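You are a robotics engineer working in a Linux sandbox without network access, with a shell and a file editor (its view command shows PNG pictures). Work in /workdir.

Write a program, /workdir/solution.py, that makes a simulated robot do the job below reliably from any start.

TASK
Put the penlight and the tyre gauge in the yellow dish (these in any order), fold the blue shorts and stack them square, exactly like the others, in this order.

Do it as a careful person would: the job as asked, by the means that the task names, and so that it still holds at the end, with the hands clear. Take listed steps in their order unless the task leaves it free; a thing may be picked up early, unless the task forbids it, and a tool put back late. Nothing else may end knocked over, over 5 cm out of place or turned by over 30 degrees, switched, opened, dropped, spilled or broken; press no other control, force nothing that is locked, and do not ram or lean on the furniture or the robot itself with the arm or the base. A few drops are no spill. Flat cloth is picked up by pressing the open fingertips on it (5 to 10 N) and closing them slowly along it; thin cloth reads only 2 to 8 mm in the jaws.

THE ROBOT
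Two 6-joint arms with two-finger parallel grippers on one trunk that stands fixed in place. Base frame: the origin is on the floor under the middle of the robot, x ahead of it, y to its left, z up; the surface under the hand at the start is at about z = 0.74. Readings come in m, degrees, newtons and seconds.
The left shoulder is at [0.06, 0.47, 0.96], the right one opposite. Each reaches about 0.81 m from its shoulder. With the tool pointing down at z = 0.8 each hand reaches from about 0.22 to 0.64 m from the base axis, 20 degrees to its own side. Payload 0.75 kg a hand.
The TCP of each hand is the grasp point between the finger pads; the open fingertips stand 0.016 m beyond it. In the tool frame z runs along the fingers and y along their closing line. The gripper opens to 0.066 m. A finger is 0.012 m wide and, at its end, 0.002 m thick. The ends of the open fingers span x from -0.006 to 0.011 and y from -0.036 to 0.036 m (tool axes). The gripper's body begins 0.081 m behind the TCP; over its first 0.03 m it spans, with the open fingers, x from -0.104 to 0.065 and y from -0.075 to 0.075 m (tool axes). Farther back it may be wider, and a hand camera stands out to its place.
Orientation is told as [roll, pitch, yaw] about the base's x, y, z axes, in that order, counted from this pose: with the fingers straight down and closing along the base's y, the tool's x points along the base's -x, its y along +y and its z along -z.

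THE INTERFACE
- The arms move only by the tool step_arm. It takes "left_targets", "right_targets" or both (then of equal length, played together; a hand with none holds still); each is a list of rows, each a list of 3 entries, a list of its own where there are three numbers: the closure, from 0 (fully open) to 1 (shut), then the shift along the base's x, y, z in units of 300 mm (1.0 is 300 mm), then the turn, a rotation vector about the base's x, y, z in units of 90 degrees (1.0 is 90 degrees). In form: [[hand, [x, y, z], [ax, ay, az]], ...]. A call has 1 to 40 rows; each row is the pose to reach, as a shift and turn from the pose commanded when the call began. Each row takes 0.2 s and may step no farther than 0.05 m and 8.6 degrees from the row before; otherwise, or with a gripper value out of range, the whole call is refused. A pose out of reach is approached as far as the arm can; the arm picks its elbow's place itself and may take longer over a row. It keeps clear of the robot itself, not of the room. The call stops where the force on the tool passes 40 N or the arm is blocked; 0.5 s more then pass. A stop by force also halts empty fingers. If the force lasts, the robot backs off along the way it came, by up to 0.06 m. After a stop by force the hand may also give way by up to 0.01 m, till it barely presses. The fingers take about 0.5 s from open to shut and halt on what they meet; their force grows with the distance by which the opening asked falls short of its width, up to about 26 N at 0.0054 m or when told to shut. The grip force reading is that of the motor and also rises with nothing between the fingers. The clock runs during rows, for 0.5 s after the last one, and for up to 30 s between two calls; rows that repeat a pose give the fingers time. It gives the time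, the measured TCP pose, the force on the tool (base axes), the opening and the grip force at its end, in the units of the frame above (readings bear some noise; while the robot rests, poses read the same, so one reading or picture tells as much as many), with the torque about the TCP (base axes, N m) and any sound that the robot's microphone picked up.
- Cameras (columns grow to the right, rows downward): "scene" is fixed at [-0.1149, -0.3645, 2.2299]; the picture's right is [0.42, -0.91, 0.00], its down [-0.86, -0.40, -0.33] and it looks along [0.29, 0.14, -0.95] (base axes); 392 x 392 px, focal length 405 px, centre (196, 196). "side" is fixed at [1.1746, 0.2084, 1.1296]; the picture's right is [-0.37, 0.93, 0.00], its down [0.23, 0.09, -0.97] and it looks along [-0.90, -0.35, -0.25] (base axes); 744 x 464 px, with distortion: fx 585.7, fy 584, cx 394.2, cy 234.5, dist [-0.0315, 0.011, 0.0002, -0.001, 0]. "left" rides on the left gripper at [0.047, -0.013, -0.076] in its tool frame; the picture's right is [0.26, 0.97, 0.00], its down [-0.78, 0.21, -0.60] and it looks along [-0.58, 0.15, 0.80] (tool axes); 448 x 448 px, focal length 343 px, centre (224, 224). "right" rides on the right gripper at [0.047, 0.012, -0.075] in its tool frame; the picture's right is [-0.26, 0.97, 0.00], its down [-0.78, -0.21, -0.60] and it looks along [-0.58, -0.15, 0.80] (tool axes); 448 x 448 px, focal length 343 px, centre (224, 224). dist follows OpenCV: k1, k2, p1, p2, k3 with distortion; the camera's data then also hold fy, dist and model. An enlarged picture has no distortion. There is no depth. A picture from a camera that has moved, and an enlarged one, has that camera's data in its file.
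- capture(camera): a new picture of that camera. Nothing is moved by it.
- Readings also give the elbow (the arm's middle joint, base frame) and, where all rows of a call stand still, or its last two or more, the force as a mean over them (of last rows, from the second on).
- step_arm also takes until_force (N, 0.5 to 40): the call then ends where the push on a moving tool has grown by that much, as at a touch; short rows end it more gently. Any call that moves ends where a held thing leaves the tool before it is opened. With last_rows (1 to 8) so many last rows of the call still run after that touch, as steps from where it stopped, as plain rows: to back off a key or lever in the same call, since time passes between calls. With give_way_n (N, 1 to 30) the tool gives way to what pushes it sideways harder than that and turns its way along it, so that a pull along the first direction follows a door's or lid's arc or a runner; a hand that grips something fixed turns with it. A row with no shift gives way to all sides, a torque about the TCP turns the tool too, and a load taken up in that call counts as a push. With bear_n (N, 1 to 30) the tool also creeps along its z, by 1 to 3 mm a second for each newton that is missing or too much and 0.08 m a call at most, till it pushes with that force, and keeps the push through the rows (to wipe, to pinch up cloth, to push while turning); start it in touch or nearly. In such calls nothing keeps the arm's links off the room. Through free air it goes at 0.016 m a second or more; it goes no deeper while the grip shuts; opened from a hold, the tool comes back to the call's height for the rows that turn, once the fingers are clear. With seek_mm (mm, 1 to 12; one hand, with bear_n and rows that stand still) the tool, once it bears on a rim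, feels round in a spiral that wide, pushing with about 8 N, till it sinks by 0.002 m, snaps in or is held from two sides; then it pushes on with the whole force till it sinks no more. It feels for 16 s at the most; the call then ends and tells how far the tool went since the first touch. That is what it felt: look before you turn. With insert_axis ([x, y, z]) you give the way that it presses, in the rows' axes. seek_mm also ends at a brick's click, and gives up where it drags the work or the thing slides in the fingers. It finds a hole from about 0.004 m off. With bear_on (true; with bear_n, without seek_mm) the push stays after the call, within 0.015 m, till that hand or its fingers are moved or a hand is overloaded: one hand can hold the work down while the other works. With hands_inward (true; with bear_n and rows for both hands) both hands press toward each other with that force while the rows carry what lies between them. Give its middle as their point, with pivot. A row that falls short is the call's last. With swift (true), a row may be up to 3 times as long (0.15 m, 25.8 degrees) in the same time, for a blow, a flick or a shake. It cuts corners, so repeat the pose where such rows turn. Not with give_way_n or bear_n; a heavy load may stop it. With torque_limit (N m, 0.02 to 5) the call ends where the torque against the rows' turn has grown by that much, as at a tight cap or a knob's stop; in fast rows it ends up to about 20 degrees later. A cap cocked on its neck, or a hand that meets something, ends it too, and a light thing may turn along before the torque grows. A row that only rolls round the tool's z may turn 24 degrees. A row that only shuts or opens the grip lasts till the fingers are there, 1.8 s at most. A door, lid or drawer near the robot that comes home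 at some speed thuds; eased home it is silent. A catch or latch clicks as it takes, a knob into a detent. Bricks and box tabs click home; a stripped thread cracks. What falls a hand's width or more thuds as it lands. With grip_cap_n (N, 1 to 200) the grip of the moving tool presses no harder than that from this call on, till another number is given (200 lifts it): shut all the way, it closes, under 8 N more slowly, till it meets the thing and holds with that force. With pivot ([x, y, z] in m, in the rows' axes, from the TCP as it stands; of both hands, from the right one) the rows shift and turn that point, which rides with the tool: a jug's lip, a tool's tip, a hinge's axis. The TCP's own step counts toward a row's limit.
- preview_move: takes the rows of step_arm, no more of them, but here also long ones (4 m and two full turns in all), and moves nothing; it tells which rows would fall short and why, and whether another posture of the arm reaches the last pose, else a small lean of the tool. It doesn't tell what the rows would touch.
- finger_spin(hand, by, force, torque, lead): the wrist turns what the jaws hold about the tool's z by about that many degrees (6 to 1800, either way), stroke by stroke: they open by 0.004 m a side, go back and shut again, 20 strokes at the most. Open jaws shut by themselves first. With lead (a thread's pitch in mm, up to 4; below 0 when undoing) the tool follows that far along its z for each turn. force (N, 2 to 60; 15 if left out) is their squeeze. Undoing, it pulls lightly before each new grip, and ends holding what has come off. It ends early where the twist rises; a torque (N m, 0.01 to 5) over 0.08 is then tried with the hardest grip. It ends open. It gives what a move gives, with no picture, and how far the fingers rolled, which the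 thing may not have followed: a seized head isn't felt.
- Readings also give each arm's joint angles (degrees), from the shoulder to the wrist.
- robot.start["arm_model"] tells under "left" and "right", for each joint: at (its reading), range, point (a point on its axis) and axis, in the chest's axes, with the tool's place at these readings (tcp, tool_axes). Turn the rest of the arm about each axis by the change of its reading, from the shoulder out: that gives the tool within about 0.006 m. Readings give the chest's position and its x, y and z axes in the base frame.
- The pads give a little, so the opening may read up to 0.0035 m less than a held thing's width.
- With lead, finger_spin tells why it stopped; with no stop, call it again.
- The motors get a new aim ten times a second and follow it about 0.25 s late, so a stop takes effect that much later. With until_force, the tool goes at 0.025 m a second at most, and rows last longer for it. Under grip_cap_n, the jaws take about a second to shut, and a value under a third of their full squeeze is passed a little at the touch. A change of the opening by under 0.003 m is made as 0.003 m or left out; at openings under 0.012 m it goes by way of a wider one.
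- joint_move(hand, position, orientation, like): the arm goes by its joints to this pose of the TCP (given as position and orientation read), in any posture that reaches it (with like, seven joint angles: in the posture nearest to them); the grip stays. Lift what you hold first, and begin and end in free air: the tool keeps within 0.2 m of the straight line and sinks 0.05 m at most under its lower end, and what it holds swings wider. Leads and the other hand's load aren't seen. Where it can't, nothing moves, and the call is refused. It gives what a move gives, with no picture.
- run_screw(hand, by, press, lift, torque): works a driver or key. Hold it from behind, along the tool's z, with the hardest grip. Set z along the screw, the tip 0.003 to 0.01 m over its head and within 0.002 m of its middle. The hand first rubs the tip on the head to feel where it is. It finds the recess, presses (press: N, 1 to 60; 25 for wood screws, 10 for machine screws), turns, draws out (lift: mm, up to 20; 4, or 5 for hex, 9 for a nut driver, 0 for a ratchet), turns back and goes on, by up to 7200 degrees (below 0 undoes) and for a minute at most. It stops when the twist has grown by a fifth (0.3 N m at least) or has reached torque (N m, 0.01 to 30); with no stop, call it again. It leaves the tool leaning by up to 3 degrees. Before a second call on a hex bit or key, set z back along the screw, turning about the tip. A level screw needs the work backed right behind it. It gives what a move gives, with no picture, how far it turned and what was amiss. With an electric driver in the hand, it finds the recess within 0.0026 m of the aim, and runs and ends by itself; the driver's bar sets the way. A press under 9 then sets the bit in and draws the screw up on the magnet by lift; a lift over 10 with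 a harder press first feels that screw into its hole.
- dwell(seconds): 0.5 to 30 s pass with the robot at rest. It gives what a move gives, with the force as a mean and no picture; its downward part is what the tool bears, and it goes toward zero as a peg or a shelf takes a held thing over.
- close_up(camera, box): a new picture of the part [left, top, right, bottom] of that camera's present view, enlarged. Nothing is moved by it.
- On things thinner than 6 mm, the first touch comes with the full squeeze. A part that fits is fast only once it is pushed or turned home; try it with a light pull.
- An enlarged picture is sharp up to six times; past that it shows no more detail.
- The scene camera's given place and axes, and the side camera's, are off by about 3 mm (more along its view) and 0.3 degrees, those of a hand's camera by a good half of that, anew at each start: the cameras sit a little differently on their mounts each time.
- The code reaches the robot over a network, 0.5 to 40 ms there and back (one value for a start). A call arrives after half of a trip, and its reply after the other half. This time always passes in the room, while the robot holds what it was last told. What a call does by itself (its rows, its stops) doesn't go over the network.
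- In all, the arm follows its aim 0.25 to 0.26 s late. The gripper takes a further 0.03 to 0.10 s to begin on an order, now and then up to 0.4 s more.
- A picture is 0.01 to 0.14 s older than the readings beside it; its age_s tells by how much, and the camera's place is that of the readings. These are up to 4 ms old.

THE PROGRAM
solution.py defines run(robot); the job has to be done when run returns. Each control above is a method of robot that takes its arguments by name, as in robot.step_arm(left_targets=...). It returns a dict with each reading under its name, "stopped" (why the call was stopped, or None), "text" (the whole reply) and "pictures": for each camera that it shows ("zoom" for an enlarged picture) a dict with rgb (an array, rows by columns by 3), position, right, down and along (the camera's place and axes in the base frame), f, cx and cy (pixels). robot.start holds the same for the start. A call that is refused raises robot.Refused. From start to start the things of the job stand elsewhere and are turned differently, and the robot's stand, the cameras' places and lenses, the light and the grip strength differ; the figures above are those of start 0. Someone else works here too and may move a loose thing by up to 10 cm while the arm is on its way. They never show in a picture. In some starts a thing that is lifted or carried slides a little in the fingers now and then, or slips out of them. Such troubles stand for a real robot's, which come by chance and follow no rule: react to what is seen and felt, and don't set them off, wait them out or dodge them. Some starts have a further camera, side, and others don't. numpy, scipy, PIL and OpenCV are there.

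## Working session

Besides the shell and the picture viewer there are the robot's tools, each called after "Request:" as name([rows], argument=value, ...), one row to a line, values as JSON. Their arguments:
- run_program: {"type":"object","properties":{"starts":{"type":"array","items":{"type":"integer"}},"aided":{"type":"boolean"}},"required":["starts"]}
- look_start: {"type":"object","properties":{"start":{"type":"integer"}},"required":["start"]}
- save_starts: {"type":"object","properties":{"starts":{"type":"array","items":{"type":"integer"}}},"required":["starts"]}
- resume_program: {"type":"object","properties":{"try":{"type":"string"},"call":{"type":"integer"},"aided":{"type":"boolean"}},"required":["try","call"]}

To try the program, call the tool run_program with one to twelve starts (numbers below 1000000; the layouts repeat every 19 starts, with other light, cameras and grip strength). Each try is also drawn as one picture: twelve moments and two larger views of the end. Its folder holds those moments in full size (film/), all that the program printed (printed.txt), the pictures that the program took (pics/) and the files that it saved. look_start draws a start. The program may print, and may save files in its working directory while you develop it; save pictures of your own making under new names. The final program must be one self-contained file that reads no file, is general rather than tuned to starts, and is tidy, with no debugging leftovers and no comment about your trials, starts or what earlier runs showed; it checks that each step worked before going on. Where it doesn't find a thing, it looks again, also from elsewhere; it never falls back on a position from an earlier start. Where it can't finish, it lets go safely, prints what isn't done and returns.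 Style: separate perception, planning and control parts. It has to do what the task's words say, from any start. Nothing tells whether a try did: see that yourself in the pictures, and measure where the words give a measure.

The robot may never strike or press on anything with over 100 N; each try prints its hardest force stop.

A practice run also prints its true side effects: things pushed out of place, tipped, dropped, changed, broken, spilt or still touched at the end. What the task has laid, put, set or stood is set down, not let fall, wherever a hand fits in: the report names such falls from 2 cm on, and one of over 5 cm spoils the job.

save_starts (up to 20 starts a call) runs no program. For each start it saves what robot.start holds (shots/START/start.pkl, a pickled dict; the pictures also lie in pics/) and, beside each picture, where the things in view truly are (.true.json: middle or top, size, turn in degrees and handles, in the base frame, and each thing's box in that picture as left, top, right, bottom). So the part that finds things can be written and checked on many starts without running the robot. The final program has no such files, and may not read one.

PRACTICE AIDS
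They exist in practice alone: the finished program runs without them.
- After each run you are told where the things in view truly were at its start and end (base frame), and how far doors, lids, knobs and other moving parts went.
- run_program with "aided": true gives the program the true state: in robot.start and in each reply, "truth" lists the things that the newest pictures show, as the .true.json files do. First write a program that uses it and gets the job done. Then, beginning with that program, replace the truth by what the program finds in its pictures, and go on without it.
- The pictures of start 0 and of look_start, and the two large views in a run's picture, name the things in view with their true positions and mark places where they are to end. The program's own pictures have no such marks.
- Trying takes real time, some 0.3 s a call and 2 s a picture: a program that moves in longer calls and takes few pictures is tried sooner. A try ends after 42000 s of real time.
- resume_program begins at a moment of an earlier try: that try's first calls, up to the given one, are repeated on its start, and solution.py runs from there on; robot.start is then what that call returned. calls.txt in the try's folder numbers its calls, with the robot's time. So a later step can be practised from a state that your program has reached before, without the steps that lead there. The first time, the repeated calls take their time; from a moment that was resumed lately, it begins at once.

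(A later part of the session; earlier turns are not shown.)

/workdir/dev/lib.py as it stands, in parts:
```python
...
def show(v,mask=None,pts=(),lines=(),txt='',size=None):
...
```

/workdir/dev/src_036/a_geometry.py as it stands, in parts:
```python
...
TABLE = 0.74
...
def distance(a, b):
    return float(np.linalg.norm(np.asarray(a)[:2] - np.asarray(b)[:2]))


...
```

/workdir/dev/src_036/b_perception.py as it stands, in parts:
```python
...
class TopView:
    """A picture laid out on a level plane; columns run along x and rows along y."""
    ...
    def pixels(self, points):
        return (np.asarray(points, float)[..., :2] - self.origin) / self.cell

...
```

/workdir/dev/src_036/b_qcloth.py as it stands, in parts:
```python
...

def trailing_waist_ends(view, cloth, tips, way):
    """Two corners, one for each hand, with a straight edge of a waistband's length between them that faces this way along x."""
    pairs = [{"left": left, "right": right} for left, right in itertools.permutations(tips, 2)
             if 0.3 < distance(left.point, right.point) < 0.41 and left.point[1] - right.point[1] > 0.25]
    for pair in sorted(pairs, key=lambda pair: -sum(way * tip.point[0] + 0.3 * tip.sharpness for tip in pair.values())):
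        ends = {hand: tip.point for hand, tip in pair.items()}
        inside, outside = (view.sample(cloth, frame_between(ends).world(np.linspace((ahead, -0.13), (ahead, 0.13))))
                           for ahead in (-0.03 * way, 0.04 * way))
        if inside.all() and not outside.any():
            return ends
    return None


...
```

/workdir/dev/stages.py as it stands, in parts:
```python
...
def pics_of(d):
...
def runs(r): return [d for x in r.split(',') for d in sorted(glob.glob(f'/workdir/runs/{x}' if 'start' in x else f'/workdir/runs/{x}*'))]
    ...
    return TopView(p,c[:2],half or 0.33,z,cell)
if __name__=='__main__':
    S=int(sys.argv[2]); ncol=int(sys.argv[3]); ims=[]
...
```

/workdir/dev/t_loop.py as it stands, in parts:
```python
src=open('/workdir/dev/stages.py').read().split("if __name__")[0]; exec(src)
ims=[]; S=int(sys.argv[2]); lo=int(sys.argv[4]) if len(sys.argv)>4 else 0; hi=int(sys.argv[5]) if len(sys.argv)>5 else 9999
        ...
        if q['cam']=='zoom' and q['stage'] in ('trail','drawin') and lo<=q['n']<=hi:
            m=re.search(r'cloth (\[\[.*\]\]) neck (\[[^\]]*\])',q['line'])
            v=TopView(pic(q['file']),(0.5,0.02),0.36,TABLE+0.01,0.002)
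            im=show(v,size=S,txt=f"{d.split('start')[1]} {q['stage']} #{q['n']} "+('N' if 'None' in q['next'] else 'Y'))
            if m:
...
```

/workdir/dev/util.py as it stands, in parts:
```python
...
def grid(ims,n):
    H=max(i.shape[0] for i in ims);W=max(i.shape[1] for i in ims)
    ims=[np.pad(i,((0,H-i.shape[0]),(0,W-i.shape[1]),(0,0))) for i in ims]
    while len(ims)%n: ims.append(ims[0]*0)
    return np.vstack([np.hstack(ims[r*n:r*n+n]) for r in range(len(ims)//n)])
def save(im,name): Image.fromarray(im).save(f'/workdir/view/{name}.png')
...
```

View /workdir/view/a.png

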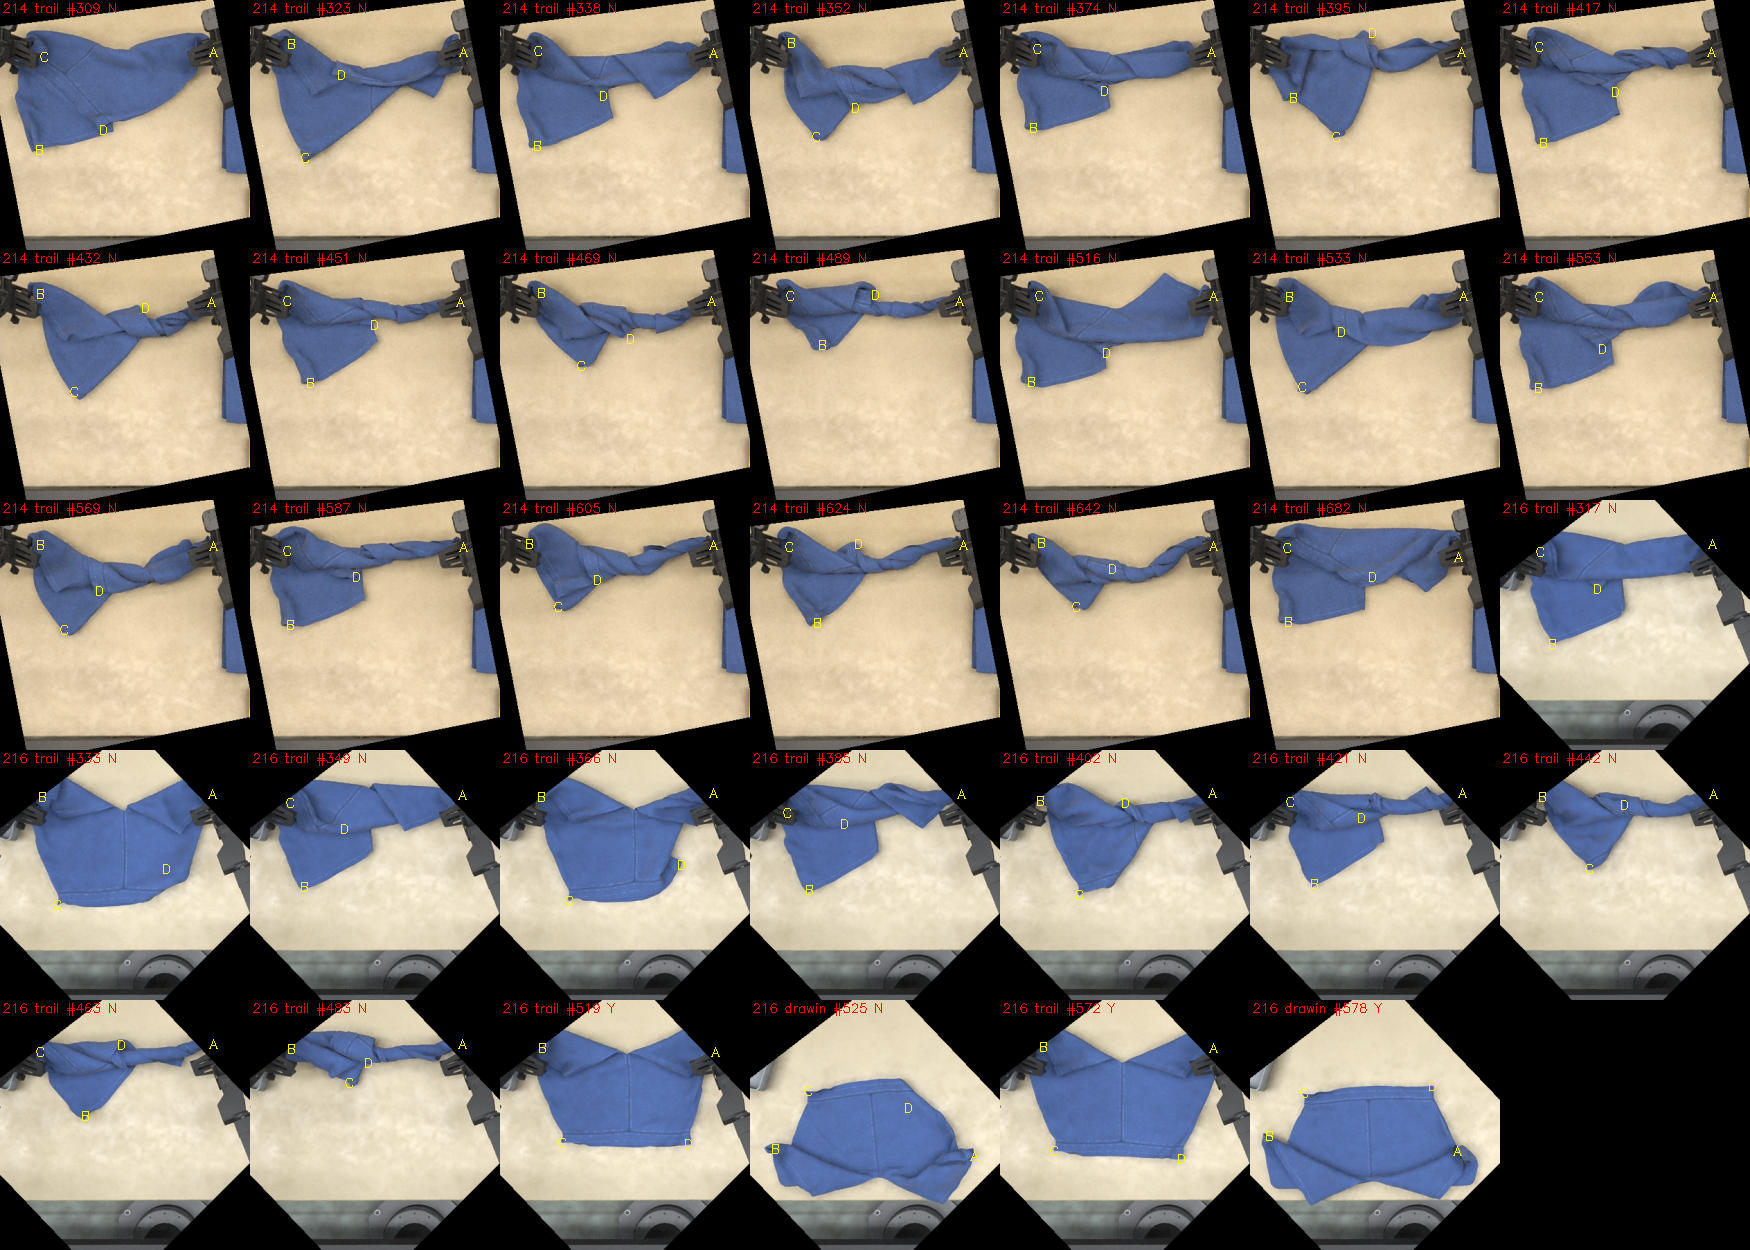

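```bash
cd /workdir && cat > dev/t_loop2.py <<'E'
src=open('/workdir/dev/stages.py').read().split("if __name__")[0]; exec(src)
ims=[]; S=int(sys.argv[2])
for d in runs(sys.argv[1]):
    for q in pics_of(d):
        if q['cam']=='zoom' and q['stage'] in ('drawin',) and 'trailing' in q['next']:
            m=re.search(r'cloth (\[\[.*\]\]) neck (\[[^\]]*\])',q['line'])
            v=TopView(pic(q['file']),(0.5,0.02),0.32,TABLE+0.01,0.002)
            im=show(v,size=S,txt='')
            if m:
                C=np.array(eval(m[1])); n=len(v.rgb); k=S/n
                for c,name in zip(C,'ABCD'):
                    p=tuple(int(round(k*(n-0.5-u))) for u in v.pixels(c)[::-1]); cv2.putText(im,name,(min(max(p[0]-4,0),S-10),min(max(p[1]+4,24),S-2)),0,0.45,(255,255,0),1)
                print(d[-3:],q['n'],C[:,:2].round(2).tolist(),'CD',round(distance(C[2],C[3]),3),q['next'][:120])
            im=im[int(S*.15):].copy(); cv2.putText(im,f"{d.split('start')[1]} {q['stage']} #{q['n']} "+('N' if 'None' in q['next'] else 'Y'),(2,12),0,0.45,(255,0,0),1)
            ims.append(im)
save(grid(ims,int(sys.argv[3])),'a')
E
python3 dev/t_loop2.py 036 300 6
```

```text
210 180 [[0.48, 0.3], [0.42, -0.27], [0.54, -0.18], [0.58, 0.17]] CD 0.346    = trailing_waist_ends {'left': array([0.572, 0.185]), 'right': array([ 0.537, -0.172])}
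211 184 [[0.4, 0.3], [0.39, -0.25], [0.62, -0.18], [0.61, 0.16]] CD 0.347    = trailing_waist_ends {'left': array([0.605, 0.171]), 'right': array([ 0.614, -0.179])}
211 291 [[0.4, 0.3], [0.4, -0.28], [0.64, -0.15], [0.62, 0.21]] CD 0.359    = trailing_waist_ends {'left': array([0.611, 0.219]), 'right': array([ 0.626, -0.14 ])}
211 495 [[0.42, 0.26], [0.42, -0.25], [0.64, -0.12], [0.61, 0.23]] CD 0.354    = trailing_waist_ends {'left': array([0.605, 0.239]), 'right': array([ 0.629, -0.113])}
211 717 [[0.41, 0.28], [0.43, -0.23], [0.65, -0.14], [0.64, 0.21]] CD 0.356    = trailing_waist_ends {'left': array([0.633, 0.212]), 'right': array([ 0.643, -0.137])}
212 185 [[0.41, 0.27], [0.41, -0.26], [0.63, -0.14], [0.61, 0.22]] CD 0.357    = trailing_waist_ends {'left': array([0.611, 0.213]), 'right': array([ 0.639, -0.137])}
212 357 [[0.45, -0.23], [0.43, 0.28], [0.63, 0.25], [0.65, -0.13]] CD 0.374    = trailing_waist_ends {'left': array([0.623, 0.237]), 'right': array([ 0.647, -0.133])}
212 522 [[0.42, 0.31], [0.39, -0.25], [0.53, -0.17], [0.51, 0.18]] CD 0.352    = trailing_waist_ends {'left': array([0.565, 0.194]), 'right': array([ 0.578, -0.181])}
212 671 [[0.47, 0.3], [0.42, -0.15], [0.54, -0.24], [0.58, 0.12]] CD 0.358    = trailing_waist_ends {'left': array([0.583, 0.12 ]), 'right': array([ 0.539, -0.238])}
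213 171 [[0.48, 0.3], [0.43, -0.25], [0.62, -0.16], [0.61, 0.2]] CD 0.363    = trailing_waist_ends {'left': array([0.602, 0.202]), 'right': array([ 0.614, -0.159])}
213 336 [[0.4, -0.28], [0.49, 0.3], [0.59, 0.14], [0.51, -0.22]] CD 0.369    = trailing_waist_ends None
213 393 [[0.4, -0.18], [0.39, 0.3], [0.57, 0.13], [0.5, -0.24]] CD 0.37    = trailing_waist_ends None
213 455 [[0.37, -0.21], [0.41, 0.32], [0.57, 0.1], [0.48, -0.25]] CD 0.368    = trailing_waist_ends None
213 503 [[0.43, -0.19], [0.42, 0.32], [0.56, 0.11], [0.5, -0.25]] CD 0.37    = trailing_waist_ends None
213 558 [[0.4, -0.24], [0.41, 0.31], [0.59, 0.16], [0.56, -0.21]] CD 0.37    = trailing_waist_ends {'left': array([0.591, 0.152]), 'right': array([ 0.552, -0.209])}
214 191 [[0.45, 0.33], [0.43, -0.27], [0.52, -0.11], [0.56, 0.21]] CD 0.321    = trailing_waist_ends {'left': array([0.59 , 0.199]), 'right': array([ 0.552, -0.142])}
216 204 [[0.45, 0.29], [0.5, -0.29], [0.58, -0.19], [0.57, 0.18]] CD 0.363    = trailing_waist_ends {'left': array([0.565, 0.177]), 'right': array([ 0.575, -0.19 ])}
216 525 [[0.41, -0.26], [0.43, 0.31], [0.6, 0.22], [0.55, -0.07]] CD 0.294    = trailing_waist_ends None
216 578 [[0.42, -0.22], [0.47, 0.33], [0.59, 0.23], [0.61, -0.14]] CD 0.373    = trailing_waist_ends {'left': array([0.584, 0.224]), 'right': array([ 0.613, -0.143])}
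218 191 [[0.46, 0.3], [0.42, -0.24], [0.5, -0.15], [0.53, 0.19]] CD 0.34    = trailing_waist_ends {'left': array([0.545, 0.185]), 'right': array([ 0.536, -0.116])}
218 459 [[0.41, -0.25], [0.4, 0.32], [0.62, 0.2], [0.61, -0.16]] CD 0.356    = trailing_waist_ends {'left': array([0.608, 0.2  ]), 'right': array([ 0.602, -0.154])}
218 638 [[0.44, -0.23], [0.47, 0.3], [0.58, 0.22], [0.6, -0.14]] CD 0.362    = trailing_waist_ends {'left': array([0.575, 0.215]), 'right': array([ 0.595, -0.139])}
221 173 [[0.39, 0.24], [0.4, -0.25], [0.64, -0.15], [0.63, 0.22]] CD 0.369    = trailing_waist_ends {'left': array([0.62 , 0.216]), 'right': array([ 0.633, -0.143])}
222 219 [[0.44, 0.3], [0.38, -0.27], [0.6, -0.16], [0.59, 0.19]] CD 0.357    = trailing_waist_ends {'left': array([0.575, 0.202]), 'right': array([ 0.593, -0.159])}
222 462 [[0.38, -0.24], [0.45, 0.31], [0.59, 0.17], [0.55, -0.2]] CD 0.365    = trailing_waist_ends {'left': array([0.571, 0.169]), 'right': array([ 0.54 , -0.198])}
222 636 [[0.5, 0.31], [0.44, -0.29], [0.61, -0.19], [0.64, 0.18]] CD 0.376    = trailing_waist_ends {'left': array([0.626, 0.18 ]), 'right': array([ 0.599, -0.189])}
227 180 [[0.48, 0.33], [0.42, -0.28], [0.63, -0.15], [0.61, 0.22]] CD 0.363    = trailing_waist_ends {'left': array([0.609, 0.222]), 'right': array([ 0.632, -0.134])}
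```

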